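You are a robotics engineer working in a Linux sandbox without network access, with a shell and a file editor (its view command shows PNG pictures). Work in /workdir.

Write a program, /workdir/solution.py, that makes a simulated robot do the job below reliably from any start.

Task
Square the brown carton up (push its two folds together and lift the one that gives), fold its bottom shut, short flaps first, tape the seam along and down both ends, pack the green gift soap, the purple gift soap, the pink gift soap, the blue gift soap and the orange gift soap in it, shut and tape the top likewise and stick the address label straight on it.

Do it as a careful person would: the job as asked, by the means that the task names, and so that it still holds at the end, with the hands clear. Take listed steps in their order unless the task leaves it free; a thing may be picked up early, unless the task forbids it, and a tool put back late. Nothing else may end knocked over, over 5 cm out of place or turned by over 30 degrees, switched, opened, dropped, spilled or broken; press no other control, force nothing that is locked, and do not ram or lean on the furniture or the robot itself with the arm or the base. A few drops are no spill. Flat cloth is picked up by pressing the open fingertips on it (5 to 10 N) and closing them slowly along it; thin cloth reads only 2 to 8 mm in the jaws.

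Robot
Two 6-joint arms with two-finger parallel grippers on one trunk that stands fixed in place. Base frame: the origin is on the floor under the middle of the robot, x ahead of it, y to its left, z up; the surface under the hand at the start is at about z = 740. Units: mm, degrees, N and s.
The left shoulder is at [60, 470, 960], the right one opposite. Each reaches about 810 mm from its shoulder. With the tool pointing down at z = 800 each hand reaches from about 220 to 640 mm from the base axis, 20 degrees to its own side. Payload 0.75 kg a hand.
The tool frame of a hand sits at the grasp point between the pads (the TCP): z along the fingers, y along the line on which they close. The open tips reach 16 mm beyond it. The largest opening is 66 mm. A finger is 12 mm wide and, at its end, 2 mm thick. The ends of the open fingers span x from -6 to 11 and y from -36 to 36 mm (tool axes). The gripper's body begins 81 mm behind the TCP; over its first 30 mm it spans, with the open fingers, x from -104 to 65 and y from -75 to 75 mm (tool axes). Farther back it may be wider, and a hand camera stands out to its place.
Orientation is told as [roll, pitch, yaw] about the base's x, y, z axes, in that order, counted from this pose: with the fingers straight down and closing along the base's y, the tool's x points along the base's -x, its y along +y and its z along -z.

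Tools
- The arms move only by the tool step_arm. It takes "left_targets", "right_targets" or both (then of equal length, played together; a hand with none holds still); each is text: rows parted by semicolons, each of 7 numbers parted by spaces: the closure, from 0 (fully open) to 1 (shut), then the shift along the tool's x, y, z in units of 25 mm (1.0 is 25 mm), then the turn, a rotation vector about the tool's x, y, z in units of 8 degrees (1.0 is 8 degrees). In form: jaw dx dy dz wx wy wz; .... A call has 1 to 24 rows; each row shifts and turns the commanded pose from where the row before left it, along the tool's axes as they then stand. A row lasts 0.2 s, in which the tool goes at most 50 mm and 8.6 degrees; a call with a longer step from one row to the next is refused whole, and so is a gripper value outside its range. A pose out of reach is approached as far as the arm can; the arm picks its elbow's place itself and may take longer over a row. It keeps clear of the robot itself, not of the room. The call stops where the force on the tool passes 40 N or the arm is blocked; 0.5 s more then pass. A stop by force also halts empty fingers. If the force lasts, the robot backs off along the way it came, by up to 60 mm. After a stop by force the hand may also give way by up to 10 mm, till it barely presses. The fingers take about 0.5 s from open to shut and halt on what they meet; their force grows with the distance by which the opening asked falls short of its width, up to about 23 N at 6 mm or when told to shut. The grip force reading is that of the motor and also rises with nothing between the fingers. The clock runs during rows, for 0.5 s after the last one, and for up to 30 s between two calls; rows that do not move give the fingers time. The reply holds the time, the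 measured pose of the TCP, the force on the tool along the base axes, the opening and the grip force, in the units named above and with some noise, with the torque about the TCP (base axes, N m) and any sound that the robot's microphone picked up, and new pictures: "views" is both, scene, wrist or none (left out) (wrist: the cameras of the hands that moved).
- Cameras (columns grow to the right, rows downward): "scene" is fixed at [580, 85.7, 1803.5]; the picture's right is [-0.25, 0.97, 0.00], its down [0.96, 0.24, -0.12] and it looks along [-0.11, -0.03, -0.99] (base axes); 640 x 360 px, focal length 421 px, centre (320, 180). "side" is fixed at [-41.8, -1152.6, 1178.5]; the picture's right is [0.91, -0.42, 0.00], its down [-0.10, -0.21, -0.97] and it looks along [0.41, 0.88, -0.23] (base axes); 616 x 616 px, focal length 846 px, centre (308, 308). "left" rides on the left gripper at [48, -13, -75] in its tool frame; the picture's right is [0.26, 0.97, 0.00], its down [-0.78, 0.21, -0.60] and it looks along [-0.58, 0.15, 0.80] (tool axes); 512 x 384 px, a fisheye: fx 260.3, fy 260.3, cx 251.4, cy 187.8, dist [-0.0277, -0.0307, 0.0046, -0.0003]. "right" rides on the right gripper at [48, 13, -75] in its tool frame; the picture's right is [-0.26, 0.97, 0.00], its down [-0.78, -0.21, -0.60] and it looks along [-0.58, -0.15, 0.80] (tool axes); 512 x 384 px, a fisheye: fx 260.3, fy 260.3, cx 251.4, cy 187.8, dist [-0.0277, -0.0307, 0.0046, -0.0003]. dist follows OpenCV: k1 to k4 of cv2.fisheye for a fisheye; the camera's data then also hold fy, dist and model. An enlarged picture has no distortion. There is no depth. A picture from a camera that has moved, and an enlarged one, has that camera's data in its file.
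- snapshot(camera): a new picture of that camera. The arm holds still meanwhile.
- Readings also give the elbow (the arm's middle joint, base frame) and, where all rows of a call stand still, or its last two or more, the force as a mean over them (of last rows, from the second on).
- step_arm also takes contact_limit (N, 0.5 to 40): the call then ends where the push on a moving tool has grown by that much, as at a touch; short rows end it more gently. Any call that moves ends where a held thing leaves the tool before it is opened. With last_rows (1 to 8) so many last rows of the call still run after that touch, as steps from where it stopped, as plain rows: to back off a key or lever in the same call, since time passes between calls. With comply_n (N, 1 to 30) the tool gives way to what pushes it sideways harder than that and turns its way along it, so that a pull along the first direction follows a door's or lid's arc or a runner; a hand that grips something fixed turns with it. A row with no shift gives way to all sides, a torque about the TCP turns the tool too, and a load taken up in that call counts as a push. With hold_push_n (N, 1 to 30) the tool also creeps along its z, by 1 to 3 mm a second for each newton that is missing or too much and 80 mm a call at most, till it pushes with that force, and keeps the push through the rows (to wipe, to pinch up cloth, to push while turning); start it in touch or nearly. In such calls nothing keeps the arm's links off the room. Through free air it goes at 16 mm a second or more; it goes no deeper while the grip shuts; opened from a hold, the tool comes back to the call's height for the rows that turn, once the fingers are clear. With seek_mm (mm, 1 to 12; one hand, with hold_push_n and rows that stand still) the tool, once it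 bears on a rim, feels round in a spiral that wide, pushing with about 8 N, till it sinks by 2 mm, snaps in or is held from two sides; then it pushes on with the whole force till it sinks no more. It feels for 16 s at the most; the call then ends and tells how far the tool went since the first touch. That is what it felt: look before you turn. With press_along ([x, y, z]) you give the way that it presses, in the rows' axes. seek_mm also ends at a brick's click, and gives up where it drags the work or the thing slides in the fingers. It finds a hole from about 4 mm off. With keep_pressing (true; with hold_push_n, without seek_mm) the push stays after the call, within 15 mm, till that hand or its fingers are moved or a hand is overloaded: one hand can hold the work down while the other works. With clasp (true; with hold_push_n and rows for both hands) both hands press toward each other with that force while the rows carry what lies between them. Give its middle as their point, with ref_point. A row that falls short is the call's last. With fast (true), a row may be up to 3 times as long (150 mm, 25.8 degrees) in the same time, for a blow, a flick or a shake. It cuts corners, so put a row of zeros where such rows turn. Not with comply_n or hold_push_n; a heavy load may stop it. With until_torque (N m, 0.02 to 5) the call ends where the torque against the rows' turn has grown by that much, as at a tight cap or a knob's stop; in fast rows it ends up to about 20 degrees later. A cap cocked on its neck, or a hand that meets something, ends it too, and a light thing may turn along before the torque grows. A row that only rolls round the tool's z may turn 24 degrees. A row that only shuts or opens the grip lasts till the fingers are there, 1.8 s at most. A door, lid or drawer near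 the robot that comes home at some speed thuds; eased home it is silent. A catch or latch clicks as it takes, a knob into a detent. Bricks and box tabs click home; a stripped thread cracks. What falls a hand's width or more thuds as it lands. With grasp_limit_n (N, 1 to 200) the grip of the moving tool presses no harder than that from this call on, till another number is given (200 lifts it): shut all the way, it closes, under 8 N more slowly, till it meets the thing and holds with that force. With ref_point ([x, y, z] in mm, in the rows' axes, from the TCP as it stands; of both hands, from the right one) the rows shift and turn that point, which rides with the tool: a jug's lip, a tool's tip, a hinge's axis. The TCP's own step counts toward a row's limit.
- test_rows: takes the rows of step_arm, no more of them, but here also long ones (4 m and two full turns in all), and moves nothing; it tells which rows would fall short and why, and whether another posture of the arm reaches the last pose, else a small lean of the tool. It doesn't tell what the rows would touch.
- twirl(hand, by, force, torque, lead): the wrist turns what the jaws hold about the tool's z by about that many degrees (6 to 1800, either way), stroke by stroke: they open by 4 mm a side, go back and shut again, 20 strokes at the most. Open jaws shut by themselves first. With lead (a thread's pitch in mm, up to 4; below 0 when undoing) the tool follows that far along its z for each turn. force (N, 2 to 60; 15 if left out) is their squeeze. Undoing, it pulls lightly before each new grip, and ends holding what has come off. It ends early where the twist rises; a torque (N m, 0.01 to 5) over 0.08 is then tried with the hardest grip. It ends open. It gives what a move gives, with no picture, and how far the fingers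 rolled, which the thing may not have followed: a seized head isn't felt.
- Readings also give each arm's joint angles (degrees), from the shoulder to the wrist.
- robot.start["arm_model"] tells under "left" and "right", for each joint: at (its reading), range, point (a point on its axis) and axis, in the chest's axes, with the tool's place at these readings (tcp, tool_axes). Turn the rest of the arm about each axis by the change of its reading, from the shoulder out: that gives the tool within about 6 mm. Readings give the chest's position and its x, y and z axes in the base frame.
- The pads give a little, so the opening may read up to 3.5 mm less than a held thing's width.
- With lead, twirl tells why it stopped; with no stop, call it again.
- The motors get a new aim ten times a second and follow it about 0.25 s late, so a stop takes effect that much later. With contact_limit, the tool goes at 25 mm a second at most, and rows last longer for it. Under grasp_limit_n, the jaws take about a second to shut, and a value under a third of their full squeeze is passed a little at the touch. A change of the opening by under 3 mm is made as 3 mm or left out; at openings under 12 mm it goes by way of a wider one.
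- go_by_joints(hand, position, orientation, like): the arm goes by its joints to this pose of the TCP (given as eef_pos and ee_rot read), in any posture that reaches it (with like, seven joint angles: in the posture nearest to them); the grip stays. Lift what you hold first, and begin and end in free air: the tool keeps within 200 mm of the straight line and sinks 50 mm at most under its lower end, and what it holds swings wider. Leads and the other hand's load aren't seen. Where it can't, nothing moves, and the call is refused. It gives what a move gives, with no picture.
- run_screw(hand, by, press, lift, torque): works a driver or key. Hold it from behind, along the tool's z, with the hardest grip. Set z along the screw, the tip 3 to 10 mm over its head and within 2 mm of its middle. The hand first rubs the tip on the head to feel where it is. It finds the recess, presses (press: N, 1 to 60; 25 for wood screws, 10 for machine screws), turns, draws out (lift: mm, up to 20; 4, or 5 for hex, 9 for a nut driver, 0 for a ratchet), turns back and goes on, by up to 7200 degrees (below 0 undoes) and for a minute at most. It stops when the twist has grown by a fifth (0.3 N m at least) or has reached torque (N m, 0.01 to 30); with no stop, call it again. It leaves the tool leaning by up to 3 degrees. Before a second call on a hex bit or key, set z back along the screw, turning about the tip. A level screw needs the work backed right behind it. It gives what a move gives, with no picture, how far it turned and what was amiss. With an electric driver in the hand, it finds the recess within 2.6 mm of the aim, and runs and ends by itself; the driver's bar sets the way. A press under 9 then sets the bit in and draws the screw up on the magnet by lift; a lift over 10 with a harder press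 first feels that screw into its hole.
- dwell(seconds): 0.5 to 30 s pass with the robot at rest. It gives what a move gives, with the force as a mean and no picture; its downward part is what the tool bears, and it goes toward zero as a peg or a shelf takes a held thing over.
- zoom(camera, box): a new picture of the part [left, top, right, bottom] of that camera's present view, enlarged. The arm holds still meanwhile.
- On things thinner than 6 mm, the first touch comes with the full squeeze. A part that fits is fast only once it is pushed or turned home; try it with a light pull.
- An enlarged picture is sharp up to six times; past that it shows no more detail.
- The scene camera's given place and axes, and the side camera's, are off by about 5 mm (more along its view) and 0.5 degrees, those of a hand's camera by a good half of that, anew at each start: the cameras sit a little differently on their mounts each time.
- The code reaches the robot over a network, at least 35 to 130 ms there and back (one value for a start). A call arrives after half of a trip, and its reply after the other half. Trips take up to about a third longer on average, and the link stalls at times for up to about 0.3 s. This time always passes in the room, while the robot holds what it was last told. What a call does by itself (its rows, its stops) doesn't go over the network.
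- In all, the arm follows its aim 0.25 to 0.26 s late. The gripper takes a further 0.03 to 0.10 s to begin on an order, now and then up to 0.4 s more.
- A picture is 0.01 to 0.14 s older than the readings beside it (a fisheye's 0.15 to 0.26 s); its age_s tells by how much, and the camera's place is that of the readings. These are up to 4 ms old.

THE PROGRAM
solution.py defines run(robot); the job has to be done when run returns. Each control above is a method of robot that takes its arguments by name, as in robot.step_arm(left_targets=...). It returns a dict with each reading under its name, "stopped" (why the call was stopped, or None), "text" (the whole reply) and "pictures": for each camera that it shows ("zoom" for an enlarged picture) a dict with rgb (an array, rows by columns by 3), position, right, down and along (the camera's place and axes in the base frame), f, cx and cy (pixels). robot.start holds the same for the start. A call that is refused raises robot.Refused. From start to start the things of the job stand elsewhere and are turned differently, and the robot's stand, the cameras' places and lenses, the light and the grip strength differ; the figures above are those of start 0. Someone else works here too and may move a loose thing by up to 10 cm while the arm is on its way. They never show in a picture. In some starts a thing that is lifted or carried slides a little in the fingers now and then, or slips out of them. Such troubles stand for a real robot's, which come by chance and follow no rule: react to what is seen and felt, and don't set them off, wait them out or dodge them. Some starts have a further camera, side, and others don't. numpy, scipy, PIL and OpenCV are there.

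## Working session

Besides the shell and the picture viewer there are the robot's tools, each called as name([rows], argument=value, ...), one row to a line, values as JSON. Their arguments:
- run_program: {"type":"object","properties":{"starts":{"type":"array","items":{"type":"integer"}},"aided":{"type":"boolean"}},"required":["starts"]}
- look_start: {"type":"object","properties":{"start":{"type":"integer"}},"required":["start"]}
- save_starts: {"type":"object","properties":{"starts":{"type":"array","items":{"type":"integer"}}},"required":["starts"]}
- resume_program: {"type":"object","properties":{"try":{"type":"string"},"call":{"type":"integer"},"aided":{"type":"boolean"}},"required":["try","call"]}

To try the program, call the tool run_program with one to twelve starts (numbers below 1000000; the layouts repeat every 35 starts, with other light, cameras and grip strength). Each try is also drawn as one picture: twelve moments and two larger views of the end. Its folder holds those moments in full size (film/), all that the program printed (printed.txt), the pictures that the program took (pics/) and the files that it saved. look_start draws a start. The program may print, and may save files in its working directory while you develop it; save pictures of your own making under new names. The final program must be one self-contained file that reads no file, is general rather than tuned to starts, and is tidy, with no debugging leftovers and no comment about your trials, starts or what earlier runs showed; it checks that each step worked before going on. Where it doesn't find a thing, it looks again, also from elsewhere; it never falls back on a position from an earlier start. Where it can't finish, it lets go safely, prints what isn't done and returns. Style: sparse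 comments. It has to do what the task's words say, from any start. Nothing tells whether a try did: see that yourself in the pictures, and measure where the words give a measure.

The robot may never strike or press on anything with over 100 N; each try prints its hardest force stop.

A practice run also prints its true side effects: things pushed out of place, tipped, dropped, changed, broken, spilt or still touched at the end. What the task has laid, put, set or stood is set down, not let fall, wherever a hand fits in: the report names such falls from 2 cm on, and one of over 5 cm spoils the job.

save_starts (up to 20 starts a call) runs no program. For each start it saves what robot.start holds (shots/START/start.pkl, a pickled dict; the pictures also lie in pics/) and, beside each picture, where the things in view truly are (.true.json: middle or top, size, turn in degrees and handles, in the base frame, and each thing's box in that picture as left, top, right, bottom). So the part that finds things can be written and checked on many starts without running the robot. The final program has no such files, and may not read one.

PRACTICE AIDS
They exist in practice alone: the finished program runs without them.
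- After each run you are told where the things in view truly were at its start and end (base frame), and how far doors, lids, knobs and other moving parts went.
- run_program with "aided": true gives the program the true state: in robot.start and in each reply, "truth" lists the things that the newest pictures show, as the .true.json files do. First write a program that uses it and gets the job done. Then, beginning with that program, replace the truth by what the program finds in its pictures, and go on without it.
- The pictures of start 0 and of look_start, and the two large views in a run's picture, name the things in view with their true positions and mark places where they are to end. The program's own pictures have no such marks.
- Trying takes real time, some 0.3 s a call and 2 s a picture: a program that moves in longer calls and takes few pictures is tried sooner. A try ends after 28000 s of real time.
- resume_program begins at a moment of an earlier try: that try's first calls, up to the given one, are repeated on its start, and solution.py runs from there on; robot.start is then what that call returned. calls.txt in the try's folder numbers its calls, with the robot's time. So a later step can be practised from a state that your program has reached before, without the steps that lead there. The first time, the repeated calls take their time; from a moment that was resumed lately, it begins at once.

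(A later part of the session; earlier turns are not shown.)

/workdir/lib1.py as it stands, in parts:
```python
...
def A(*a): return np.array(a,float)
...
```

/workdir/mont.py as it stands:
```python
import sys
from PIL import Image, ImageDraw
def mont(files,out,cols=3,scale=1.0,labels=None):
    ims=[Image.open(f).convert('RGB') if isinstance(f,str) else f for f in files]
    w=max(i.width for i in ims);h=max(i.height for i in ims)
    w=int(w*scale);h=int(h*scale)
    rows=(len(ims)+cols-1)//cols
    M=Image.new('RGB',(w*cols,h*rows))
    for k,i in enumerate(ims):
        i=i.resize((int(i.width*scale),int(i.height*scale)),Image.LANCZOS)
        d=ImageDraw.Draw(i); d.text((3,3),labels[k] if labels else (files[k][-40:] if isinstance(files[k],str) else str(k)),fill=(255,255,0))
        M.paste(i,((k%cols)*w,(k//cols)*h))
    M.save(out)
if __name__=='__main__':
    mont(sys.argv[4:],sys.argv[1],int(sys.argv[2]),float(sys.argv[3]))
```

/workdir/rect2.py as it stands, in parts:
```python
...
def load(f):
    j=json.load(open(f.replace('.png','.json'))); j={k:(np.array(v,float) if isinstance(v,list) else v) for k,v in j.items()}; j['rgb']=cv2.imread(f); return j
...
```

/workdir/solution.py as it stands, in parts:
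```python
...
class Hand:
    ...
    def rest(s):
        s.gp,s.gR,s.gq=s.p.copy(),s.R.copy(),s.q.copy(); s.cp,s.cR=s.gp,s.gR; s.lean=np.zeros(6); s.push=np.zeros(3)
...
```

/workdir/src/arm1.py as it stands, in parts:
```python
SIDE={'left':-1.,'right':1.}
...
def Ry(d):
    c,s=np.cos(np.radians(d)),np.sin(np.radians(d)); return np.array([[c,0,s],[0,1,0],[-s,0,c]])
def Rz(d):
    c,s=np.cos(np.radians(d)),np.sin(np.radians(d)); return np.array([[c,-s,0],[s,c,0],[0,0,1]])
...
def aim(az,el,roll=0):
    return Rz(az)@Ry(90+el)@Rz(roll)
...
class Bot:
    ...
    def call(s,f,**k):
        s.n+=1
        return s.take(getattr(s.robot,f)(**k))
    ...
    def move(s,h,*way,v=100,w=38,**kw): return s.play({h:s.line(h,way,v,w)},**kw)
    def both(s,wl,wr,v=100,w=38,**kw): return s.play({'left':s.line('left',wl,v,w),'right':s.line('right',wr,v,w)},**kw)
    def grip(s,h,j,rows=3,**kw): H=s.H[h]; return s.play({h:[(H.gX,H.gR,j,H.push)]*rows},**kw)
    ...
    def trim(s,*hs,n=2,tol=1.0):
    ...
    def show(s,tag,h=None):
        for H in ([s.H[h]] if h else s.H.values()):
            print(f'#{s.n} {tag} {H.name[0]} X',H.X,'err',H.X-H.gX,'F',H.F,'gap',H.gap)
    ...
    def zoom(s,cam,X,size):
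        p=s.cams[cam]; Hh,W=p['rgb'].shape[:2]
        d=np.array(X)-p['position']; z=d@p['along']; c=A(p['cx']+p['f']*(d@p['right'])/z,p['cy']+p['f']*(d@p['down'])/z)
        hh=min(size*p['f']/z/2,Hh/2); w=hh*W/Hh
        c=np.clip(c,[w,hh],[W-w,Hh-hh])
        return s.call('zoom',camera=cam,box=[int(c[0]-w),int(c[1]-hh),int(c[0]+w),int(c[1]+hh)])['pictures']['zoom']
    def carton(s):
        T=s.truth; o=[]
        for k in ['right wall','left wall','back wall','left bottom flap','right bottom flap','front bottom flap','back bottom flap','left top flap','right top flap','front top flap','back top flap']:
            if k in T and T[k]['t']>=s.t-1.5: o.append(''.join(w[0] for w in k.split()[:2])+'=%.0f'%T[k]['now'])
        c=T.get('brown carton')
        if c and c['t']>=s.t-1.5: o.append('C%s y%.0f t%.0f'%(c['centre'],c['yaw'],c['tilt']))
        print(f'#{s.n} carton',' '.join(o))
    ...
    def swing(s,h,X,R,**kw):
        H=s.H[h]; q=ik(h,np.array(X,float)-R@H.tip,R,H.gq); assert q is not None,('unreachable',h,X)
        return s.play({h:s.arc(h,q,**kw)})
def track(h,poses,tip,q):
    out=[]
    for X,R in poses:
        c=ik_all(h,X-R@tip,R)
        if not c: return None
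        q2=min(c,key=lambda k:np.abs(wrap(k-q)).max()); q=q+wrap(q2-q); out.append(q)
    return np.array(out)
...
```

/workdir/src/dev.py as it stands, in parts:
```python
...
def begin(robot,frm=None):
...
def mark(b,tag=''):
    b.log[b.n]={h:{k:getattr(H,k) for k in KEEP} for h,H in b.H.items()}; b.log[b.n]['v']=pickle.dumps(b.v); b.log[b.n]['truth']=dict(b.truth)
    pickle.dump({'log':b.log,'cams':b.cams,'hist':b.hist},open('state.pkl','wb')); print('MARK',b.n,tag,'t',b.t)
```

```bash
cd /workdir && cat src/base0.py src/arm1.py src/dev.py
```

```text
import time
import numpy as np
from scipy.spatial.transform import Rotation as Rot
np.set_printoptions(precision=1, suppress=True, linewidth=170)
R0=np.diag([-1.,1,-1])
def A(*a): return np.array(a,float)
def unit(v): v=np.asarray(v,float); return v/np.linalg.norm(v)
def rv(axis,deg): return Rot.from_rotvec(unit(axis)*np.radians(deg)).as_matrix()
def Rz(d): return rv([0,0,1],d)
def from_rpy(r): return Rot.from_euler('xyz',r,degrees=True).as_matrix()@R0
def to_rpy(R): return Rot.from_matrix(R@R0).as_euler('xyz',degrees=True)
def rotvec(R): return np.degrees(Rot.from_matrix(R).as_rotvec())
def frame(z,y):
    z=unit(z); y=np.asarray(y,float); y=unit(y-z*(y@z)); return np.column_stack([np.cross(y,z),y,z])
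def rvec(r): return Rot.from_rotvec(np.radians(r)).as_matrix()
SIDE={'left':-1.,'right':1.}
LIM=np.array([[-175,175],[-104,70],[2,178],[-175,175],[-105,126],[-175,175]],float)
STICK=A(.13,.29,.2,.18,.24,.13)
STICK_LOAD=A(0,.055,.045,0,0,0)
SAG=A(0,.11,.1,.6,.35,0)
KP=1.8*A(43,265,227,10,37,10.4)
TIP=A(0,0,16)
def Ry(d):
    c,s=np.cos(np.radians(d)),np.sin(np.radians(d)); return np.array([[c,0,s],[0,1,0],[-s,0,c]])
def Rz(d):
    c,s=np.cos(np.radians(d)),np.sin(np.radians(d)); return np.array([[c,-s,0],[s,c,0],[0,0,1]])
def shoulder(h): return A(60,-470*SIDE[h],960)
def chain(h,q):
    s=SIDE[h]; B=Rz(s*q[0]); U=B@Ry(q[1]); F=B@Ry(q[1]+q[2]); G=F@Rz(s*q[3]); W=G@Ry(q[4]); R=W@Rz(s*q[5])
    o=shoulder(h); e=o+U@A(60,0,300); w=e+F@A(0,0,300)
    return w+199.7*R[:,2],R,[(o,A(0,0,s)),(o,B[:,1]),(e,B[:,1]),(w,s*F[:,2]),(w,G[:,1]),(w,s*R[:,2])]
def fk(h,q): return chain(h,q)[:2]
def jac(h,q,tip=TIP):
    p,R,ax=chain(h,q); X=p+R@tip
    return np.array([np.r_[np.cross(a,X-o)/1000,a] for o,a in ax]).T
def weight(h,q,load=0):
    p,R,ax=chain(h,q); o,e,w=ax[1][0],ax[2][0],ax[3][0]
    M=[(1,.8,o+.8*(e-o)),(2,1.1,(e+w)/2),(5,1.1,w+90*R[:,2]),(5,load,p+60*R[:,2])]
    return np.array([sum(m*9.81e-3*((c-o)[0]*a[1]-(c-o)[1]*a[0]) for k,m,c in M if k>=j) for j,(o,a) in enumerate(ax)])
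def wrap(a): return (a+180)%360-180
def ik_all(h,p,R):
    s=SIDE[h]; w=p-199.7*R[:,2]-shoulder(h)
    d=np.linalg.norm(w); U=np.hypot(60,300)
    if d>U+299: return []
    psi=np.degrees(np.arctan2(w[1],w[0]))
    a=np.degrees(np.arccos(np.clip((U*U+d*d-300**2)/(2*U*d),-1,1)))
    e=180-np.degrees(np.arccos(np.clip((U*U+300**2-d*d)/(2*U*300),-1,1)))
    up=np.degrees(np.arctan2(np.hypot(w[0],w[1]),w[2]))-a
    q2=up-11.31; q4=e+11.31
    W=(Rz(psi)@Ry(q2+q4)).T@R
    out=[]
    for sg in (1,-1):
        b=sg*np.degrees(np.arccos(np.clip(W[2,2],-1,1)))
        al=np.degrees(np.arctan2(sg*W[1,2],sg*W[0,2])); ga=np.degrees(np.arctan2(sg*W[2,1],-sg*W[2,0]))
        out.append(A(s*psi,q2,q4,s*al,b,s*ga))
    return out
def margin(q): return float(np.min(np.minimum(q-LIM[:,0],LIM[:,1]-q)))
def ik(h,p,R,near=None):
    c=[q for q in ik_all(h,np.asarray(p,float),R) if margin(q)>0]
    if not c: return None
    if near is None: return c[0]
    return min(c,key=lambda q:np.abs(q-near).max())
def aim(az,el,roll=0):
    return Rz(az)@Ry(90+el)@Rz(roll)
class Hand:
    def __init__(s,name):
        s.name=name; s.jaw=0.; s.bias=np.zeros(6); s.load=0.; s.lean=np.zeros(6); s.tip=TIP; s.push=np.zeros(3)
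    @property
    def X(s): return s.p+s.R@s.tip
    @property
    def gX(s): return s.gp+s.gR@s.tip
    def rest(s):
        s.gp,s.gR,s.gq=s.p.copy(),s.R.copy(),s.q.copy(); s.cp,s.cR=s.gp,s.gR; s.lean=np.zeros(6); s.push=np.zeros(3)
class Bot:
    def __init__(s,robot):
        s.robot=robot; s.H={h:Hand(h) for h in SIDE}; s.truth={}; s.n=0; s.hist=[]
        s.take(robot.start)
        for H in s.H.values(): H.rest()
        s.L,s.R=s.H['left'],s.H['right']
    def take(s,r):
        s.r=r
        if 'left_eef_pos' in r:
            s.t=r['time_s']
            for h,H in s.H.items():
                H.p=np.array(r[h+'_eef_pos'],float); H.R=from_rpy(r[h+'_ee_rot']); H.F=np.array(r.get(h+'_mean force',r[h+'_force']),float)
                H.T=np.array(r[h+'_wrist_torque']); H.gap=r[h+'_finger_gap']; H.ff=r[h+'_finger_force']
                H.q=np.delete(np.array(r[h+'_joint angles'],float),2)
                q=ik(h,H.p,H.R,H.q)
                if q is not None and abs(H.q[4])>8 and np.abs(q-H.q).max()<5: H.q=q
        for t in r.get('truth',None) or []: s.truth[t['name'].replace('brown carton ','')]=dict(t,t=s.t)
        return r
    def call(s,f,**k):
        s.n+=1
        return s.take(getattr(s.robot,f)(**k))
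    def rows(s,H,path):
        "path: (X,R,jaw,F) a row; gives the commands that make the soft joints follow it"
        out=[]; q0=H.gq; lean=H.lean; cp,cR=H.cp,H.cR
        for X,R,jaw,F in path:
            p=X-R@H.tip; q=ik(H.name,p,R,q0)
            assert q is not None,('unreachable',H.name,X,to_rpy(R))
            assert np.abs(q-q0).max()<60,('branch',H.name,q0,q)
            lean=np.clip(lean+(q-q0)/0.04,-1,1); q0=q
            g=weight(H.name,q,H.load)
            p2,R2=fk(H.name,q+H.bias-SAG*g+(STICK+STICK_LOAD*np.abs(g))*lean+np.degrees(jac(H.name,q,H.tip)[:3].T@F/KP))
            k=int(max(np.linalg.norm(p2-cp)/49,np.linalg.norm(rotvec(cR.T@R2))/8.5))+1
            r=rotvec(cR.T@R2)
            for i in range(1,k+1): out.append(dict(cp=cp+(p2-cp)*i/k,cR=cR@rvec(r*i/k),gp=p,gR=R,gq=q,lean=lean,jaw=jaw,push=F))
            cp,cR=p2,R2
        return out
    def play(s,paths,**kw):
        paths={h:s.rows(s.H[h],v) for h,v in paths.items()}
        n=max(len(v) for v in paths.values())
        paths={h:v+[v[-1]]*(n-len(v)) for h,v in paths.items()}
        for i in range(0,n,24):
            args={}
            for h,v in paths.items():
                H=s.H[h]; p,R=H.cp,H.cR; rows=[]
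                for w in v[i:i+24]:
                    rows.append('%.4f %.5f %.5f %.5f %.5f %.5f %.5f'%(w['jaw'],*R.T@(w['cp']-p)/25,*rotvec(R.T@w['cR'])/8)); p,R=w['cp'],w['cR']
                args[h+'_targets']=';'.join(rows)
            r=s.call('step_arm',views='none',**args,**kw)
            for h,v in paths.items():
                H=s.H[h]; H.__dict__.update(v[min(i+24,n)-1])
                if r['stopped']: H.rest()
                s.hist.append(dict(h=h,n=s.n,qc=ik(h,H.cp,H.cR,H.q),q=H.q,gq=H.gq,F=H.F,T=H.T,lean=H.lean))
            if r['stopped']:
                for H in s.H.values(): H.rest()
                print('STOP',s.n,r['stopped']); return r
            for ln in r['text'].split('\n'):
                if any(w in ln for w in('short','sound','heard','click','thud')): print('NOTE',s.n,ln)
        return r
    def line(s,h,way,v=100,w=40,n=None):
        "way: list of dict(X=,R=,jaw=,F=) or tuples (X,R,jaw,F); None keeps"
        H=s.H[h]; X,R,j,F=H.gX,H.gR,H.jaw,H.push; out=[]
        for wp in way:
            wp=tuple(wp)+(None,)*(4-len(wp))
            X2=X if wp[0] is None else np.array(wp[0],float); R2=R if wp[1] is None else wp[1]; j=j if wp[2] is None else wp[2]
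            F2=F if wp[3] is None else np.array(wp[3],float)
            r=rotvec(R.T@R2); k=n or max(1,int(np.ceil(max(np.linalg.norm(X2-X)/(v*.2),np.linalg.norm(r)/(min(w,38)*.2),np.linalg.norm(F2-F)/3))))
            for i in range(1,k+1): out.append((X+(X2-X)*i/k,R@rvec(r*i/k),j,F+(F2-F)*i/k))
            X,R,F=X2,R2,F2
        return out
    def move(s,h,*way,v=100,w=38,**kw): return s.play({h:s.line(h,way,v,w)},**kw)
    def both(s,wl,wr,v=100,w=38,**kw): return s.play({'left':s.line('left',wl,v,w),'right':s.line('right',wr,v,w)},**kw)
    def grip(s,h,j,rows=3,**kw): H=s.H[h]; return s.play({h:[(H.gX,H.gR,j,H.push)]*rows},**kw)
    def jump(s,h,X,R,q=None):
        H=s.H[h]; p=np.array(X,float)-R@H.tip; q=ik(h,p,R) if q is None else q
        assert q is not None,('unreachable',h,p)
        r=s.call('go_by_joints',hand=h,position=[float(x) for x in p],orientation=[float(x) for x in to_rpy(R)],like=[float(x) for x in np.insert(q,2,0)])
        H.rest()
        if r['stopped']: print('STOP',r['stopped'])
        else: H.cp,H.cR,H.gp,H.gR=p,R,p,R; H.gq=ik(h,p,R,H.q)
    def trim(s,*hs,n=2,tol=1.0):
        for i in range(n):
            todo=[s.H[h] for h in hs if np.linalg.norm(s.H[h].gX-s.H[h].X)>tol]
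            if not todo: break
            for H in todo:
                e=H.gq-H.q; big=np.abs(e)>0.05
                H.bias=np.clip(H.bias+.7*e*(np.abs(H.lean)>.99)*big,-.35,.35)
                H.lean=np.where(big,np.sign(e),H.lean)
            s.play({H.name:[(H.gX,H.gR,H.jaw,H.push)]*2 for H in todo})
    def go(s,h,*way,tol=1.0,**kw):
        r=s.move(h,*way,**kw)
        if not r['stopped']: s.trim(h,tol=tol)
        return r
    def show(s,tag,h=None):
        for H in ([s.H[h]] if h else s.H.values()):
            print(f'#{s.n} {tag} {H.name[0]} X',H.X,'err',H.X-H.gX,'F',H.F,'gap',H.gap)
    def snap(s,cam): return s.call('snapshot',camera=cam)['pictures'][cam]
    def zoom(s,cam,X,size):
        p=s.cams[cam]; Hh,W=p['rgb'].shape[:2]
        d=np.array(X)-p['position']; z=d@p['along']; c=A(p['cx']+p['f']*(d@p['right'])/z,p['cy']+p['f']*(d@p['down'])/z)
        hh=min(size*p['f']/z/2,Hh/2); w=hh*W/Hh
        c=np.clip(c,[w,hh],[W-w,Hh-hh])
        return s.call('zoom',camera=cam,box=[int(c[0]-w),int(c[1]-hh),int(c[0]+w),int(c[1]+hh)])['pictures']['zoom']
    def carton(s):
        T=s.truth; o=[]
        for k in ['right wall','left wall','back wall','left bottom flap','right bottom flap','front bottom flap','back bottom flap','left top flap','right top flap','front top flap','back top flap']:
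            if k in T and T[k]['t']>=s.t-1.5: o.append(''.join(w[0] for w in k.split()[:2])+'=%.0f'%T[k]['now'])
        c=T.get('brown carton')
        if c and c['t']>=s.t-1.5: o.append('C%s y%.0f t%.0f'%(c['centre'],c['yaw'],c['tilt']))
        print(f'#{s.n} carton',' '.join(o))
    def arc(s,h,*qs,v=150,w=38):
        H=s.H[h]; q0=H.gq; out=[]
        for q in qs:
            P=[fk(h,q0+(q-q0)*t) for t in np.linspace(0,1,21)]
            k=int(20*max(max(np.linalg.norm(a[0]-c[0])/(v*.2),np.linalg.norm(rotvec(a[1].T@c[1]))/(w*.2)) for a,c in zip(P,P[1:])))+1
            for i in range(1,k+1):
                p,R=fk(h,q0+(q-q0)*i/k); out.append((p+R@H.tip,R,H.jaw,np.zeros(3)))
            q0=q
        return out
    def swing(s,h,X,R,**kw):
        H=s.H[h]; q=ik(h,np.array(X,float)-R@H.tip,R,H.gq); assert q is not None,('unreachable',h,X)
        return s.play({h:s.arc(h,q,**kw)})
def track(h,poses,tip,q):
    out=[]
    for X,R in poses:
        c=ik_all(h,X-R@tip,R)
        if not c: return None
        q2=min(c,key=lambda k:np.abs(wrap(k-q)).max()); q=q+wrap(q2-q); out.append(q)
    return np.array(out)
def branches(h,poses,tip):
    X,R=poses[0]; out=[]
    for q in ik_all(h,X-R@tip,R):
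        T=track(h,poses,tip,q)
        if T is not None: out.append((min(min(margin(k) for k in T),2*np.abs(T[:,4]).min()),T))
    return sorted(out,key=lambda t:-t[0])
def prepare(b,h,options,park):
    "options: lists of poses; goes to park in the posture that serves the best of them"
    H=b.H[h]; best=None
    for i,poses in enumerate(options):
        for m,T in branches(h,[(park,poses[0][1])]+poses,H.tip)[:1]:
            if best is None or m>best[0]: best=(m,T,i)
    m,T,i=best; print(h,'margin %.0f'%m,i,T[1],T[-1])
    b.jump(h,park,options[i][0][1],T[0]); return i
import pickle,os,glob
KEEP='load cp cR gp gR gq lean bias jaw push tip'.split()
def begin(robot,frm=None):
    "frm: (run dir, call) when resumed"
    b=Bot(robot)
    if frm:
        S=pickle.load(open(f'/workdir/runs/{frm[0]}/state.pkl','rb'))
        b.n=frm[1]; b.log={k:v for k,v in S['log'].items() if k<=b.n}; b.cams=S['cams']; b.v={}
        if b.n in b.log and 'v' in b.log[b.n]:
            for h,H in b.H.items(): H.__dict__.update(b.log[b.n][h])
            b.v=pickle.loads(b.log[b.n]['v']); b.truth=dict(b.log[b.n]['truth'],**b.truth)
        else: print('no mark')
    else:
        b.log={}; b.cams=robot.start['pictures']; b.v={}
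    return b
def mark(b,tag=''):
    b.log[b.n]={h:{k:getattr(H,k) for k in KEEP} for h,H in b.H.items()}; b.log[b.n]['v']=pickle.dumps(b.v); b.log[b.n]['truth']=dict(b.truth)
    pickle.dump({'log':b.log,'cams':b.cams,'hist':b.hist},open('state.pkl','wb')); print('MARK',b.n,tag,'t',b.t)
```

```bash
cd /workdir && cat src/e2.py; cat mk.sh last.sh side.sh
```

```text
def run(robot):
    b=begin(robot,('040_start20',174))
    C=A(404,-28,740); u=Rz(4)@A(0,1,0); Z=A(0,0,1)
    def look(tag):
        b.zoom('side',C+[0,0,190],400); b.zoom('scene',C+[0,0,190],300); b.carton()
    def pose(h,a,roll,l=45,off=3):
        s=-SIDE[h]; r=np.radians(a); inw=-s*u
        X=C+s*u*110+Z*163+l*(inw*np.sin(r)+Z*np.cos(r))+off*(-inw*np.cos(r)+Z*np.sin(r))
        return X,aim(4-90*s,np.interp(a,[0,60,135],[55,60,72]),roll)
    ro={}
    for h in SIDE:
        opt=[[pose(h,a,r) for a in range(0,136,15)] for r in (90,-90)]
        ro[h]=(90,-90)[prepare(b,h,opt,C+A(0,-220*SIDE[h],300))]; b.grip(h,1)
    b.both(*[[(pose(h,0,0,off=30)[0],)] for h in SIDE]); b.trim('left','right'); look(0); mark(b)
    b.both(*[[pose(h,0,ro[h])] for h in SIDE],v=40)
    a0=0
    for a1 in (30,60,90,20,130,50):
        b.both(*[[pose(h,a,ro[h]) for a in np.linspace(a0,a1,7)[1:]] for h in SIDE],v=50); a0=a1
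        b.show(a1); look(a1); mark(b)
#!/bin/bash
cd /workdir; cat src/base0.py src/arm1.py src/dev.py "$@" > solution.py; python3 -m py_compile solution.py
#!/bin/bash
# last.sh cols scale [n] [rundir]: montage of the last n pictures of the newest run
cd /workdir; d=${4:-$(ls -d runs/* | tail -1)}
f=$(ls $d/pics/*.png | grep -v '/000_' | tail -${3:-4})
python3 mont.py v/a.png $1 $2 $f; echo $d $(echo $f | wc -w)
#!/bin/bash
# side.sh cols scale n : montage of the last n square (side cam) zooms
cd /workdir; d=${4:-$(ls -d runs/* | tail -1)}
f=$(python3 -c "
import glob,sys
from PIL import Image
f=[x for x in sorted(glob.glob('$d/pics/*.png'),key=lambda s:int(s.split('/')[-1].split('_')[0])) if '/000_' not in x and len(set(Image.open(x).size))==1]
print(' '.join(f[-$3:]))")
python3 mont.py v/a.png $1 $2 $f
```

```bash
cd /workdir && cat runs/041_start20/printed.txt | tail -40; ./side.sh 3 0.6 6
```

```text
no mark
left margin 39 1 [38.6 15.8 95.3 34.  48.9 24.4] [46.8 31.4 79.4 13.7 55.9 44.4]
right margin 43 0 [29.7 15.  96.4 37.6 57.9  8.3] [40.2 27.  87.  17.4 56.4 27.8]
#183 carton rw=84 lw=84 lb=0 rb=1 fb=0 bb=1 lt=0 rt=-0 C[328.0, -26.0, 861.0] y-86 t90
MARK 183  t 230.2
#185 30 l X [405.7  71.2 942.7] err [ 8.   9.3 -0.8] F [-9.8 13.1  0.2] gap 0.0
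#185 30 r X [ 422.3 -130.8  944.5] err [ 12.  -12.9   1. ] F [ -7.8 -12.2   3.6] gap 0.0
#187 carton rw=83 lw=83 bw=97 lb=17 rb=16 fb=0 bb=1 rt=-0 C[334.0, -27.0, 861.0] y-84 t90
MARK 187  t 233.6
#188 60 l X [410.7  54.3 931.7] err [11.7  9.9  3.6] F [-8.6 14.3  3.7] gap 0.0
#188 60 r X [ 422.9 -111.9  933.5] err [ 13.9 -11.5   5.4] F [ -7.5 -11.9   5.8] gap 0.0
#190 carton rw=83 lw=83 bw=97 lb=42 rb=47 fb=-3 bb=-4 rt=-0 C[334.0, -27.0, 861.0] y-84 t90
MARK 190  t 235.7
#191 90 l X [415.1  44.5 919.7] err [15.6  7.7 13.7] F [-5.9 12.6  9.7] gap 0.0
#191 90 r X [ 425.5 -103.3  922.6] err [ 17.  -10.5  16.6] F [ -8.  -13.   13.8] gap 0.0
#193 carton rw=84 lw=84 bw=96 lb=63 rb=66 fb=-7 bb=-8 rt=-0 C[337.0, -27.0, 861.0] y-84 t90
MARK 193  t 237.7
#194 20 l X [396.6  67.9 946.2] err [-0.6 -1.3 -0.1] F [ 12.8 -10.7  -0.1] gap 0.0
#194 20 r X [ 411.4 -125.2  945.6] err [ 0.6  0.  -0.7] F [11.9  7.7 -2.4] gap 0.0
#196 carton rw=86 lw=86 bw=94 lb=31 rb=32 fb=-2 bb=-2 rt=-0 C[323.0, -28.0, 861.0] y-84 t90
MARK 196  t 239.7
#197 130 l X [399.2  41.3 882.7] err [ 0.4 -4.1  6.3] F [-4.1  3.7  2.3] gap 0.0
#197 130 r X [408.1 -97.1 881.9] err [-1.   4.3  5.6] F [-0.4  0.2  5.6] gap 0.0
#199 carton rw=87 lw=87 bw=93 lb=114 rb=126 fb=-1 bb=-2 rt=-0 C[323.0, -28.0, 861.0] y-84 t90
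MARK 199  t 242.9
#200 50 l X [397.2  47.6 935.4] err [-1.4 -1.6  1.1] F [ 12.8 -12.2  -0.4] gap 0.0
#200 50 r X [ 407.9 -104.5  934.6] err [-1.5  0.8  0.4] F [11.4  9.6 -3. ] gap 0.0
#202 carton rw=87 lw=87 bw=93 lb=59 rb=66 fb=-1 bb=-1 rt=-0 C[324.0, -30.0, 861.0] y-84 t90
MARK 202  t 246.2
```

View /workdir/v/a.png

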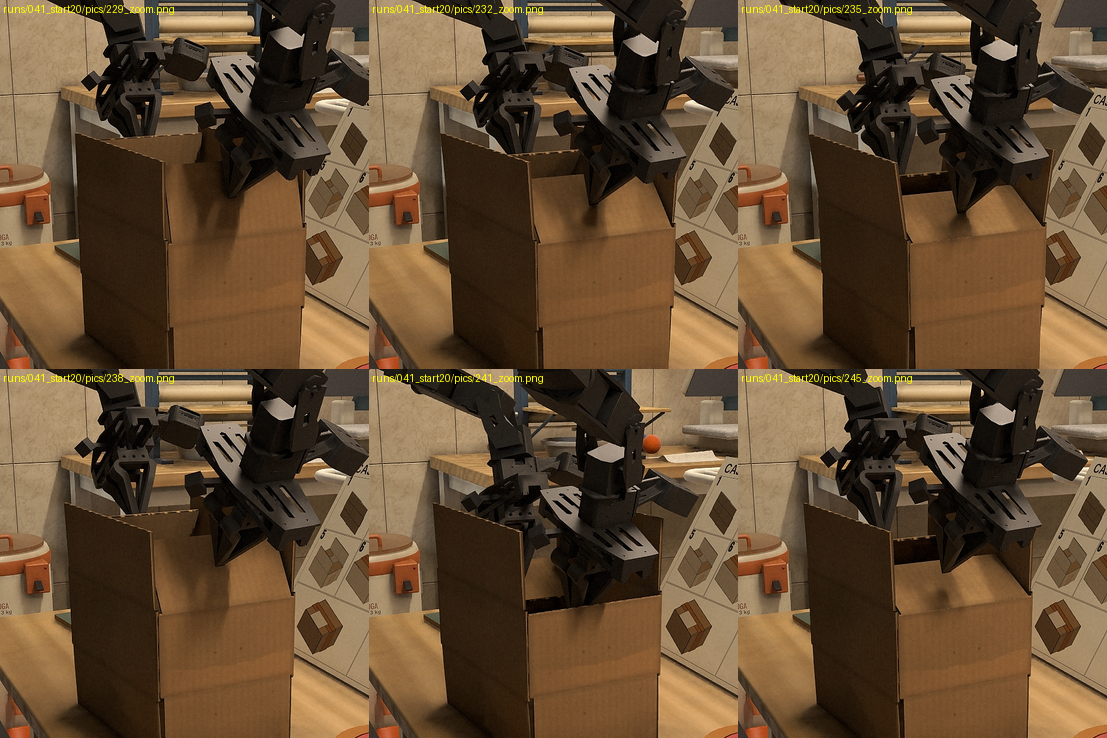

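View /workdir/start0/pics/000_scene.png

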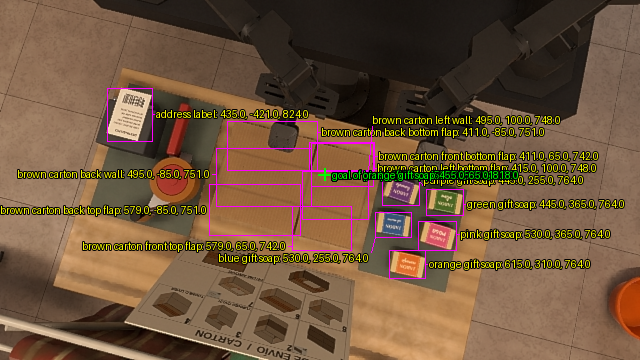

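```bash
cd /workdir && cat > src/e2.py <<'EOF'
def run(robot):
    b=begin(robot,('041_start20',202))
    C=A(402,-27,740); yaw=6; u=Rz(yaw)@A(0,1,0); Z=A(0,0,1)
    def look(tag):
        b.zoom('scene',C+[0,0,190],300); b.carton()
    def pose(h,a,l=45,off=3):
        s=-SIDE[h]; r=np.radians(a); inw=-s*u
        X=C+s*u*110+Z*163+l*(inw*np.sin(r)+Z*np.cos(r))+off*(-inw*np.cos(r)+Z*np.sin(r))
        return X,aim(yaw-90*s,np.interp(a,[0,60,135,160],[55,60,76,86]),90*SIDE[h])
    def sweep(a0,a1,l=45):
        b.both(*[[pose(h,a,l) for a in np.linspace(a0,a1,7)[1:]] for h in SIDE],v=60)
    sweep(50,130); look(0); b.call('dwell',seconds=10); b.show('held'); sweep(130,50); look(0); b.call('dwell',seconds=10); look(0)
    sweep(50,130); b.call('dwell',seconds=30); look(0); sweep(130,50); look(0)
    sweep(50,150,38); b.show('held'); look(0);  b.zoom('side',C+[0,0,190],400); sweep(150,50,38); look(0); mark(b)
    sweep(50,165,36); b.show('held'); look(0);  b.zoom('side',C+[0,0,190],400); sweep(165,50,36); look(0); mark(b)
    b.zoom('side',C+[0,0,190],400)
EOF
./mk.sh src/e2.py
```

```text
(no output)
```

resume_program(try="041_start20", call=202, aided=true)

```text
start 20: the program ran to its end; ended at 317 s after 23 calls; force stops 0; side effects: none; picture: runs/042_start20/film.png
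truly, at the start (base frame, mm): brown carton middle [478.0, 74.0, 742.0], turned -85.0 degrees; green gift soap middle [615.0, 306.0, 764.0], turned 100.0 degrees; brown carton inside top [438.0, 70.0, 818.0], turned -85.0 degrees; purple gift soap middle [602.0, 415.0, 764.0], turned 93.0 degrees; pink gift soap middle [531.0, 296.0, 764.0], turned 95.0 degrees; blue gift soap middle [517.0, 405.0, 764.0], turned 102.0 degrees; orange gift soap middle [440.0, 340.0, 764.0], turned 99.0 degrees; address label middle [372.0, -438.0, 824.0], turned -89.0 degrees; brown carton back bottom flap middle [408.0, -83.0, 751.0], turned to 0.0 degrees (shut 90.0, open 0.0); brown carton right bottom flap middle [415.0, -118.0, 744.0], turned to -0.0 degrees (shut 90.0, open 0.0); brown carton front bottom flap middle [394.0, 66.0, 742.0], turned to 0.0 degrees (shut 90.0, open 0.0); brown carton back wall middle [491.0, -76.0, 751.0], turned to 178.0 degrees (shut 90.0, open 0.0); brown carton left bottom flap middle [395.0, 101.0, 748.0], turned to 0.0 degrees (shut 90.0, open 0.0); brown carton right wall middle [495.0, -111.0, 744.0], turned to 2.0 degrees (shut 90.0, open 0.0); soap board middle [524.0, 351.0, 744.0], turned 97.0 degrees; brown carton left wall middle [474.0, 109.0, 748.0], turned to 2.0 degrees (shut 90.0, open 0.0)
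truly, at the end (base frame, mm): brown carton middle [325.0, -31.0, 861.0], turned -84.0 degrees; green gift soap middle [615.0, 306.0, 764.0], turned 100.0 degrees; brown carton inside top [401.0, -23.0, 901.0], turned -84.0 degrees; purple gift soap middle [602.0, 415.0, 764.0], turned 93.0 degrees; pink gift soap middle [531.0, 296.0, 764.0], turned 95.0 degrees; blue gift soap middle [517.0, 405.0, 764.0], turned 102.0 degrees; orange gift soap middle [440.0, 340.0, 764.0], turned 99.0 degrees; address label middle [372.0, -438.0, 824.0], turned -89.0 degrees; brown carton right bottom flap middle [411.0, -99.0, 907.0], turned to 84.8 degrees (shut 90.0, open 0.0); brown carton left bottom flap middle [393.0, 48.0, 910.0], turned to 79.9 degrees (shut 90.0, open 0.0); brown carton right wall middle [414.0, -137.0, 861.0], turned to 87.7 degrees (shut 90.0, open 0.0); brown carton left wall middle [390.0, 85.0, 861.0], turned to 87.7 degrees (shut 90.0, open 0.0); brown carton back bottom flap middle [479.0, -21.0, 945.0], turned to -1.5 degrees (shut 90.0, open 0.0); brown carton front bottom flap middle [324.0, -31.0, 945.0], turned to -1.3 degrees (shut 90.0, open 0.0); brown carton back wall middle [478.0, -21.0, 861.0], turned to 92.3 degrees (shut 90.0, open 0.0); brown carton right top flap middle [413.0, -137.0, 782.0], turned to -0.0 degrees (shut 90.0, open 0.0)
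truly, parts that move: brown carton back bottom flap turns from 90 (shut) to 0 (open) degrees: 0 at the start, -8.3 to 1.3 on the way, -1.5 at the end; brown carton right bottom flap turns from 90 (shut) to 0 (open) degrees: -0 at the start, -0 to 152.1 on the way, 84.8 at the end; brown carton front bottom flap turns from 90 (shut) to 0 (open) degrees: 0 at the start, -7 to 0.4 on the way, -1.3 at the end; brown carton back wall turns from 90 (shut) to 0 (open) degrees: 178 at the start, 92.3 to 178 on the way, 92.3 at the end; brown carton left bottom flap turns from 90 (shut) to 0 (open) degrees: 0 at the start, 0 to 147.8 on the way, 79.9 at the end; brown carton right wall turns from 90 (shut) to 0 (open) degrees: 2 at the start, 2 to 87.7 on the way, 87.7 at the end; brown carton left wall turns from 90 (shut) to 0 (open) degrees: 2 at the start, 2 to 87.7 on the way, 87.7 at the end; brown carton right top flap turns from 90 (shut) to 0 (open) degrees: -0 at the start, -0 to -0 on the way, -0 at the end
#204 carton rw=87 lw=87 bw=93 lb=115 rb=126 fb=-1 bb=-2 rt=-0 C[324.0, -28.0, 861.0] y-84 t90
#205 held l X [392.6  41.2 881.9] err [-1.7 -5.   5.5] F [-6.1  6.4  1.9] gap 0.0
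#205 held r X [408.8 -95.6 880.5] err [-0.9  4.6  4.1] F [-7.1 -5.2  2.8] gap 0.0
#207 carton rw=87 lw=87 bw=93 lb=69 rb=76 fb=-1 bb=-2 rt=-0 C[324.0, -30.0, 861.0] y-84 t90
#209 carton rw=87 lw=87 bw=93 lb=69 rb=76 fb=-1 bb=-2 rt=-0 C[324.0, -30.0, 861.0] y-84 t90
#212 carton rw=87 lw=87 bw=93 lb=117 rb=126 fb=-1 bb=-2 rt=-0 C[324.0, -29.0, 861.0] y-84 t90
#214 carton rw=87 lw=87 bw=93 lb=70 rb=76 fb=-1 bb=-2 rt=-0 C[325.0, -30.0, 861.0] y-84 t90
#215 held l X [390.2  54.9 875.9] err [-2.5 -6.   4.3] F [-8.6  8.4  1.6] gap 0.0
#215 held r X [ 410.  -108.4  876.8] err [-1.3  6.5  5.2] F [-7.7 -5.8  2.9] gap 0.0
#216 carton rw=87 lw=87 bw=93 lb=133 rb=142 fb=-1 lt=0 rt=-0 C[324.0, -29.0, 861.0] y-84 t90
#219 carton rw=88 lw=88 bw=92 lb=74 rb=80 fb=-1 bb=-2 rt=-0 C[326.0, -30.0, 861.0] y-84 t90
MARK 219  t 310.0
#220 held l X [387.8  63.1 872.5] err [-4.  -7.2  3.5] F [-9.4  7.7  0. ] gap 0.0
#220 held r X [ 408.6 -114.7  874.7] err [-3.7  9.5  5.7] F [-7.4 -3.5  2.6] gap 0.0
#221 carton rw=88 lw=88 bw=92 lb=148 rb=152 fb=-1 lt=0 rt=-0 C[323.0, -29.0, 861.0] y-83 t90
#224 carton rw=88 lw=88 bw=92 lb=80 rb=85 fb=-1 bb=-2 rt=-0 C[325.0, -31.0, 861.0] y-84 t90
MARK 224  t 316.4
```

```bash
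cd /workdir && ./side.sh 3 0.6 3
```

```text
(no output)
```

View /workdir/v/a.png

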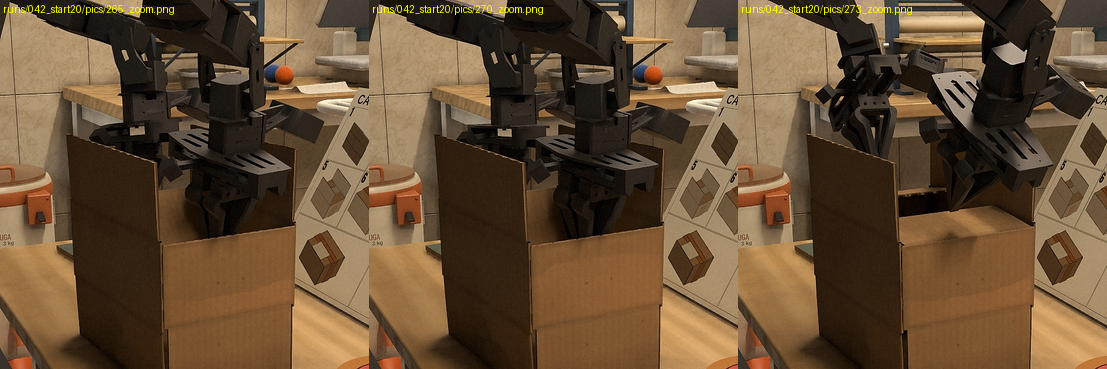

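```bash
cd /workdir
for r in 040 039 030 027 028; do echo "== $r"; sed -n '/^def mark/,$p' runs/${r}_start20/solution.py | tail -n +4; done
```

```text
== 040
def run(robot):
    b=begin(robot,('039_start20',163)); H=b.R
    C=A(420,0,740)
    def look(tag):
        b.zoom('side',C+[0,0,150],520); b.carton()
    R=aim(20,0,-90); P0=A(408,55,896); P1=A(478,-45,975)
    def pose(t):
        f=np.radians(90*t); P=P0+(P1-P0)*t; P[2]=max(765+218*np.sin(f)+157*np.cos(f),P[2]); return (P,Ry(90*t)@R)
    poses=[pose(t) for t in np.linspace(0,1,13)]
    b.move('right',(P0+[0,0,30],)); b.move('right',*poses[1:7]); look('half')
    b.move('right',*poses[7:]); look('up'); mark(b)
    b.move('right',(P1+[0,0,-10],),v=20); b.show('down','right'); b.grip('right',.4); H.load=0; b.move('right',(H.gX+[-20,-20,60],)); look('down')
    b.move('right',(A(330,-250,1050),)); b.zoom('scene',C+[0,0,150],400); b.carton(); print(b.truth['brown carton inside'])
    mark(b)
== 039
def run(robot):
    b=begin(robot,('035_start20',146)); H=b.R
    C=A(470,65,740)
    def look(tag):
        b.zoom('side',C+[-50,-20,130],560); b.carton(); b.show(tag,'right')
    b.move('left',(b.L.gX+[-30,0,25],None,None,[0,0,0])); b.move('left',(A(300,330,950),))
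    b.move('right',(H.gX+[-20,-40,130],),(A(330,-230,1000),)); look('away')
    H.tip=A(0,0,0)
    R=aim(20,0,-90); P0=A(408,55,896); P1=A(345,-40,972); d=R[:,2]
    poses=[(P0+(P1-P0)*t+[0,0,50*np.sin(np.pi*t)],Ry(90*t)@R) for t in np.linspace(0,1,13)]
    m,T=branches('right',[(P0-d*60,R)]+poses,H.tip)[0]; print(m,T[0],T[-1])
    S=A(340,-100,1000)
    b.jump('right',S,R,ik('right',S,R,T[0])); b.grip('right',.3); look('jumped')
    b.go('right',(P0-d*70+[0,0,80],),(P0-d*70,)); look('before'); mark(b); b.go('right',(P0,),v=60); look('at')
    b.grip('right',1,rows=5); H.load=.09; look('shut'); mark(b)
    if H.gap<1: return
    b.move('right',(P0+[-15,0,25],)); look('lift')
    b.move('right',*poses[2:7]); look('half')
    b.move('right',*poses[7:]); look('up'); mark(b)
    b.move('right',(P1+[0,0,-14],),v=20); look('down'); mark(b)
== 030
def gunR(azd,th):
    d=Rz(azd)@A(1,0,0); z=A(0,0,1)
    gx=-z*np.cos(np.radians(th))-d*np.sin(np.radians(th)); gy=-d*np.cos(np.radians(th))+z*np.sin(np.radians(th))
    return np.column_stack([gx,gy,np.cross(gx,gy)])
def run(robot):
    b=begin(robot,('028_start20',30)); H=b.R; Gt=b.v['G']=b.v['G']@Ry(5); H.tip=Gt@A(199,-33,0); az=95; d=Rz(az)@A(1,0,0)
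    def look(tag,X,s=200):
        b.zoom('side',X,s); b.show(tag,'right'); g=b.truth.get('red tape gun'); print(g and (g['centre'],g['yaw'],g['tilt'],g['foot_top_z']), H.ff, H.T*100)
    X=A(492,-150,775)
    b.go('right',(X,gunR(az,0)@Gt.T)); look('near',X)
    b.move('right',(A(492,-150,762),),v=20); b.show('dn','right')
    b.move('right',(None,None,None,A(0,0,-15))); b.grip('right',1,rows=6); look('press',X)
    X=H.gX.copy()
    b.move('right',(X+d*50,),v=30); look('roll',X+d*50)
    b.move('right',(None,gunR(az,-15)@Gt.T),w=20); look('tilt',X+d*50)
    b.move('right',(X+d*100,),v=30); look('roll',X+d*70)
    b.move('right',(X+d*160,gunR(az,0)@Gt.T),v=30); look('roll',X+d*130)
    b.move('right',(X+d*205,),v=30); look('roll',X+d*160)
    b.move('right',(X+d*240,),v=30); look('roll',X+d*200)
    mark(b)
    b.move('right',(H.gX+[0,0,15],None,None,A(0,0,0)),v=30); look('lift',X+d*140,350)
    mark(b)
== 027
def run(robot):
    b=begin(robot); H=b.R
    def look(tag,X,s=450):
        b.zoom('side',X,s); b.show(tag,'right'); g=b.truth.get('red tape gun'); print(g and (g['centre'],g['yaw'],g['tilt'],g['t']), H.ff)
    hp=A(364,-329,778); G=Rz(1); R=aim(1,52); P=hp+G@A(38,0,2)
    H.tip=A(0,0,0)
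    b.jump('left',A(470,130,850),aim(-40,65)); b.grip('left',0)
    b.jump('right',P+[0,0,130],R); b.grip('right',.25)
    b.go('right',(P+[0,0,50],)); b.go('right',(P,),v=40); look('at',P)
    b.grip('right',1,rows=5); look('shut',P); print(b.r['text'][-300:] if 'text' in b.r else '')
    R=H.R; H.tip=R.T@(hp+G@A(232.5,-33,0)-H.p); b.v['G']=R.T@G; H.load=.4
    b.move('right',(H.gX+[0,0,40],),v=40); b.grip('right',1); look('lift',P)
    b.move('right',(H.gX+[0,0,100],),v=80); b.grip('right',1); look('lift',P+[0,0,100]); b.snap('right')
    mark(b)
== 028
def gunR(azd,th):
    d=Rz(azd)@A(1,0,0); z=A(0,0,1)
    gx=-z*np.cos(np.radians(th))-d*np.sin(np.radians(th)); gy=-d*np.cos(np.radians(th))+z*np.sin(np.radians(th))
    return np.column_stack([gx,gy,np.cross(gx,gy)])
def run(robot):
    b=begin(robot,('027_start20',18)); H=b.R; Gt=b.v['G']
    def look(tag,X,s=450):
        b.zoom('side',X,s); b.show(tag,'right'); g=b.truth.get('red tape gun'); print(g and (g['centre'],g['yaw'],g['tilt'],g['t']), H.ff)
    b.move('left',(A(470,200,850),None,1)); b.move('left',(A(480,160,770),)); b.move('left',(A(480,160,747),None,None,A(0,0,-10)),v=40); b.show('L','left')
    b.move('right',(H.gX+[-60,0,90],))
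    R=gunR(105,0)@Gt.T; X=A(470,-130,830)
    print(H.gq,ik('right',X-R@H.tip,R,H.gq))
    b.swing('right',X,R); b.trim('right'); look('up',X+[0,0,70],400); b.snap('right'); look('up',X,150); b.zoom('scene',X,300)
    mark(b)
    print([ (k,v) for k,v in b.truth.items() if 'tape' in k])
```

```bash
cd /workdir && cat runs/040_start20/printed.txt; python3 - <<'EOF'
import json,glob
import numpy as np
print(json.dumps(json.load(open('shots/20/pics/000_scene.true.json')))[:3500])
EOF
```

```text
#166 carton rw=84 lw=84 bw=96 lb=0 rb=2 fb=0 bb=1 bt=0 C[412.0, 26.0, 847.0] y-89 t44
#168 carton rw=84 lw=84 bw=96 lb=0 rb=2 fb=0 bb=-1 bt=0 C[331.0, -23.0, 868.0] y-86 t87
MARK 168  t 211.9
#169 down r X [480.3 -44.6 973. ] err [2.3 0.4 8. ] F [17.6 14.1  6.3] gap 2.5
#172 carton rw=84 lw=84 bw=96 lb=0 rb=1 fb=0 bb=1 bt=0 C[328.0, -26.0, 861.0] y-86 t90
#174 carton rw=84 lw=84 lb=0 rb=1 fb=0 bb=1 rt=-0 C[328.0, -26.0, 861.0] y-86 t90
Traceback (most recent call last):
  File "solution.py", line 238, in run
    b.move('right',(A(330,-250,1050),)); b.zoom('scene',C+[0,0,150],400); b.carton(); print(b.truth['brown carton inside'])
                                                                                            ~~~~~~~^^^^^^^^^^^^^^^^^^^^^^^
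KeyError: 'brown carton inside'
{"time_s": 0.0, "things": [{"name": "brown carton", "centre": [478.0, 74.0, 742.0], "size": [220.0, 91.0, 4.0], "yaw": -85.0, "tilt": 0, "foot_top_z": [740.0, 743.0]}, {"name": "green gift soap", "centre": [615.0, 306.0, 764.0], "size": [78.0, 50.0, 30.0], "yaw": 100.0, "tilt": 0, "foot_top_z": [749.0, 779.0], "box": [168, 121, 208, 154]}, {"name": "brown carton inside", "top": [438.0, 70.0, 818.0], "size": [208.0, 138.0], "yaw": -85.0}, {"name": "purple gift soap", "centre": [602.0, 415.0, 764.0], "size": [78.0, 50.0, 30.0], "yaw": 93.0, "tilt": 0, "foot_top_z": [749.0, 779.0], "box": [124, 138, 163, 169]}, {"name": "pink gift soap", "centre": [531.0, 296.0, 764.0], "size": [78.0, 50.0, 30.0], "yaw": 95.0, "tilt": 0, "foot_top_z": [749.0, 779.0], "box": [180, 153, 219, 185]}, {"name": "blue gift soap", "centre": [517.0, 405.0, 764.0], "size": [78.0, 50.0, 30.0], "yaw": 102.0, "tilt": 0, "foot_top_z": [749.0, 779.0], "box": [133, 169, 175, 204]}, {"name": "orange gift soap", "centre": [440.0, 340.0, 764.0], "size": [78.0, 50.0, 30.0], "yaw": 99.0, "tilt": 0, "foot_top_z": [749.0, 779.0], "box": [167, 194, 209, 228]}, {"name": "address label", "centre": [372.0, -438.0, 824.0], "size": [76.0, 114.0, 0.0], "yaw": -89.0, "tilt": 0, "foot_top_z": [823.0, 825.0], "box": [507, 117, 559, 169]}, {"name": "brown carton back bottom flap", "centre": [408.0, -83.0, 751.0], "handles": [[381.0, -122.0, 751.0]], "moves": "turns", "axis": [0.09, -1.0, 0.0], "pivot": [446.0, -80.0, 751.0], "now": 0.0, "shut_open": [90.0, 0.0], "box": [322, 168, 416, 209]}, {"name": "brown carton right bottom flap", "centre": [415.0, -118.0, 744.0], "handles": [[383.0, -97.0, 744.0]], "moves": "turns", "axis": [-0.09, 1.0, -0.03], "pivot": [453.0, -114.0, 744.0], "now": -0.0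, "shut_open": [90.0, 0.0]}, {"name": "brown carton front bottom flap", "centre": [394.0, 66.0, 742.0], "handles": [[361.0, 99.0, 742.0]], "moves": "turns", "axis": [-0.09, 1.0, 0.0], "pivot": [432.0, 69.0, 742.0], "now": 0.0, "shut_open": [90.0, 0.0], "box": [272, 180, 360, 232]}, {"name": "brown carton back wall", "centre": [491.0, -76.0, 751.0], "moves": "turns", "axis": [-1.0, -0.09, 0.0], "pivot": [501.0, -185.0, 749.0], "now": 178.0, "shut_open": [90.0, 0.0], "box": [307, 127, 367, 180]}, {"name": "brown carton left bottom flap", "centre": [395.0, 101.0, 748.0], "handles": [[367.0, 75.0, 749.0]], "moves": "turns", "axis": [0.09, -1.0, 0.03], "pivot": [433.0, 105.0, 748.0], "now": 0.0, "shut_open": [90.0, 0.0], "box": [261, 179, 331, 231]}, {"name": "brown carton right wall", "centre": [495.0, -111.0, 744.0], "moves": "turns", "axis": [-1.0, -0.09, 0.0], "pivot": [488.0, -36.0, 743.0], "now": 2.0, "shut_open": [90.0, 0.0]}, {"name": "soap board", "centre": [524.0, 351.0, 744.0], "size": [220.0, 260.0, 9.0], "yaw": 97.0, "tilt": 0, "foot_top_z": [740.0, 749.0], "box": [119, 116, 242, 249]}, {"name": "brown carton left wall", "centre": [474.0, 109.0, 748.0], "moves": "turns", "axis": [-1.0, -0.09, 0.0], "pivot": [481.0, 34.0, 749.0], "now": 2.0, "shut_open": [90.0, 0.0], "box": [248, 146, 320, 201]}]}
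```

```bash
cd /workdir && cat > src/e2.py <<'EOF'
Z=A(0,0,1)
def run(robot):
    b=begin(robot,('039_start20',163)); H=b.R
    C=A(425,-20,740)
    def look(tag):
        b.zoom('side',C+[0,0,190],450); b.zoom('scene',C+[0,0,190],300); b.carton()
    R=aim(20,0,-90); P0=A(408,55,896); P1=A(478,-45,990)
    def pose(t):
        f=np.radians(90*t); P=P0+(P1-P0)*t; P[2]=max(765+218*np.sin(f)+157*np.cos(f),P[2]); return (P,Ry(90*t)@R)
    poses=[pose(t) for t in np.linspace(0,1,13)]
    b.move('right',(P0+[0,0,30],)); b.move('right',*poses[1:])
    C0=A(404,-28,740); R1=poses[-1][1]
    turn=[(C0+(C-C0)*t+Rz(-134*t)@(P1-C0),Rz(-134*t)@R1) for t in np.linspace(0,1,13)]
    print(track('right',turn,H.tip,H.gq)[::3])
    b.move('right',*turn[1:]); b.trim('right'); look(0)
    b.move('right',(H.gX+[0,0,-20],),v=20); b.show('down','right'); b.grip('right',.4); H.load=0; b.move('right',(H.gX-H.gR[:,2]*70,)); 
    b.swing('right',A(400,-250,1030),aim(20,70)); look(0)
    print(b.truth.get('inside')); mark(b)
EOF
./mk.sh src/e2.py
```

```text
(no output)
```

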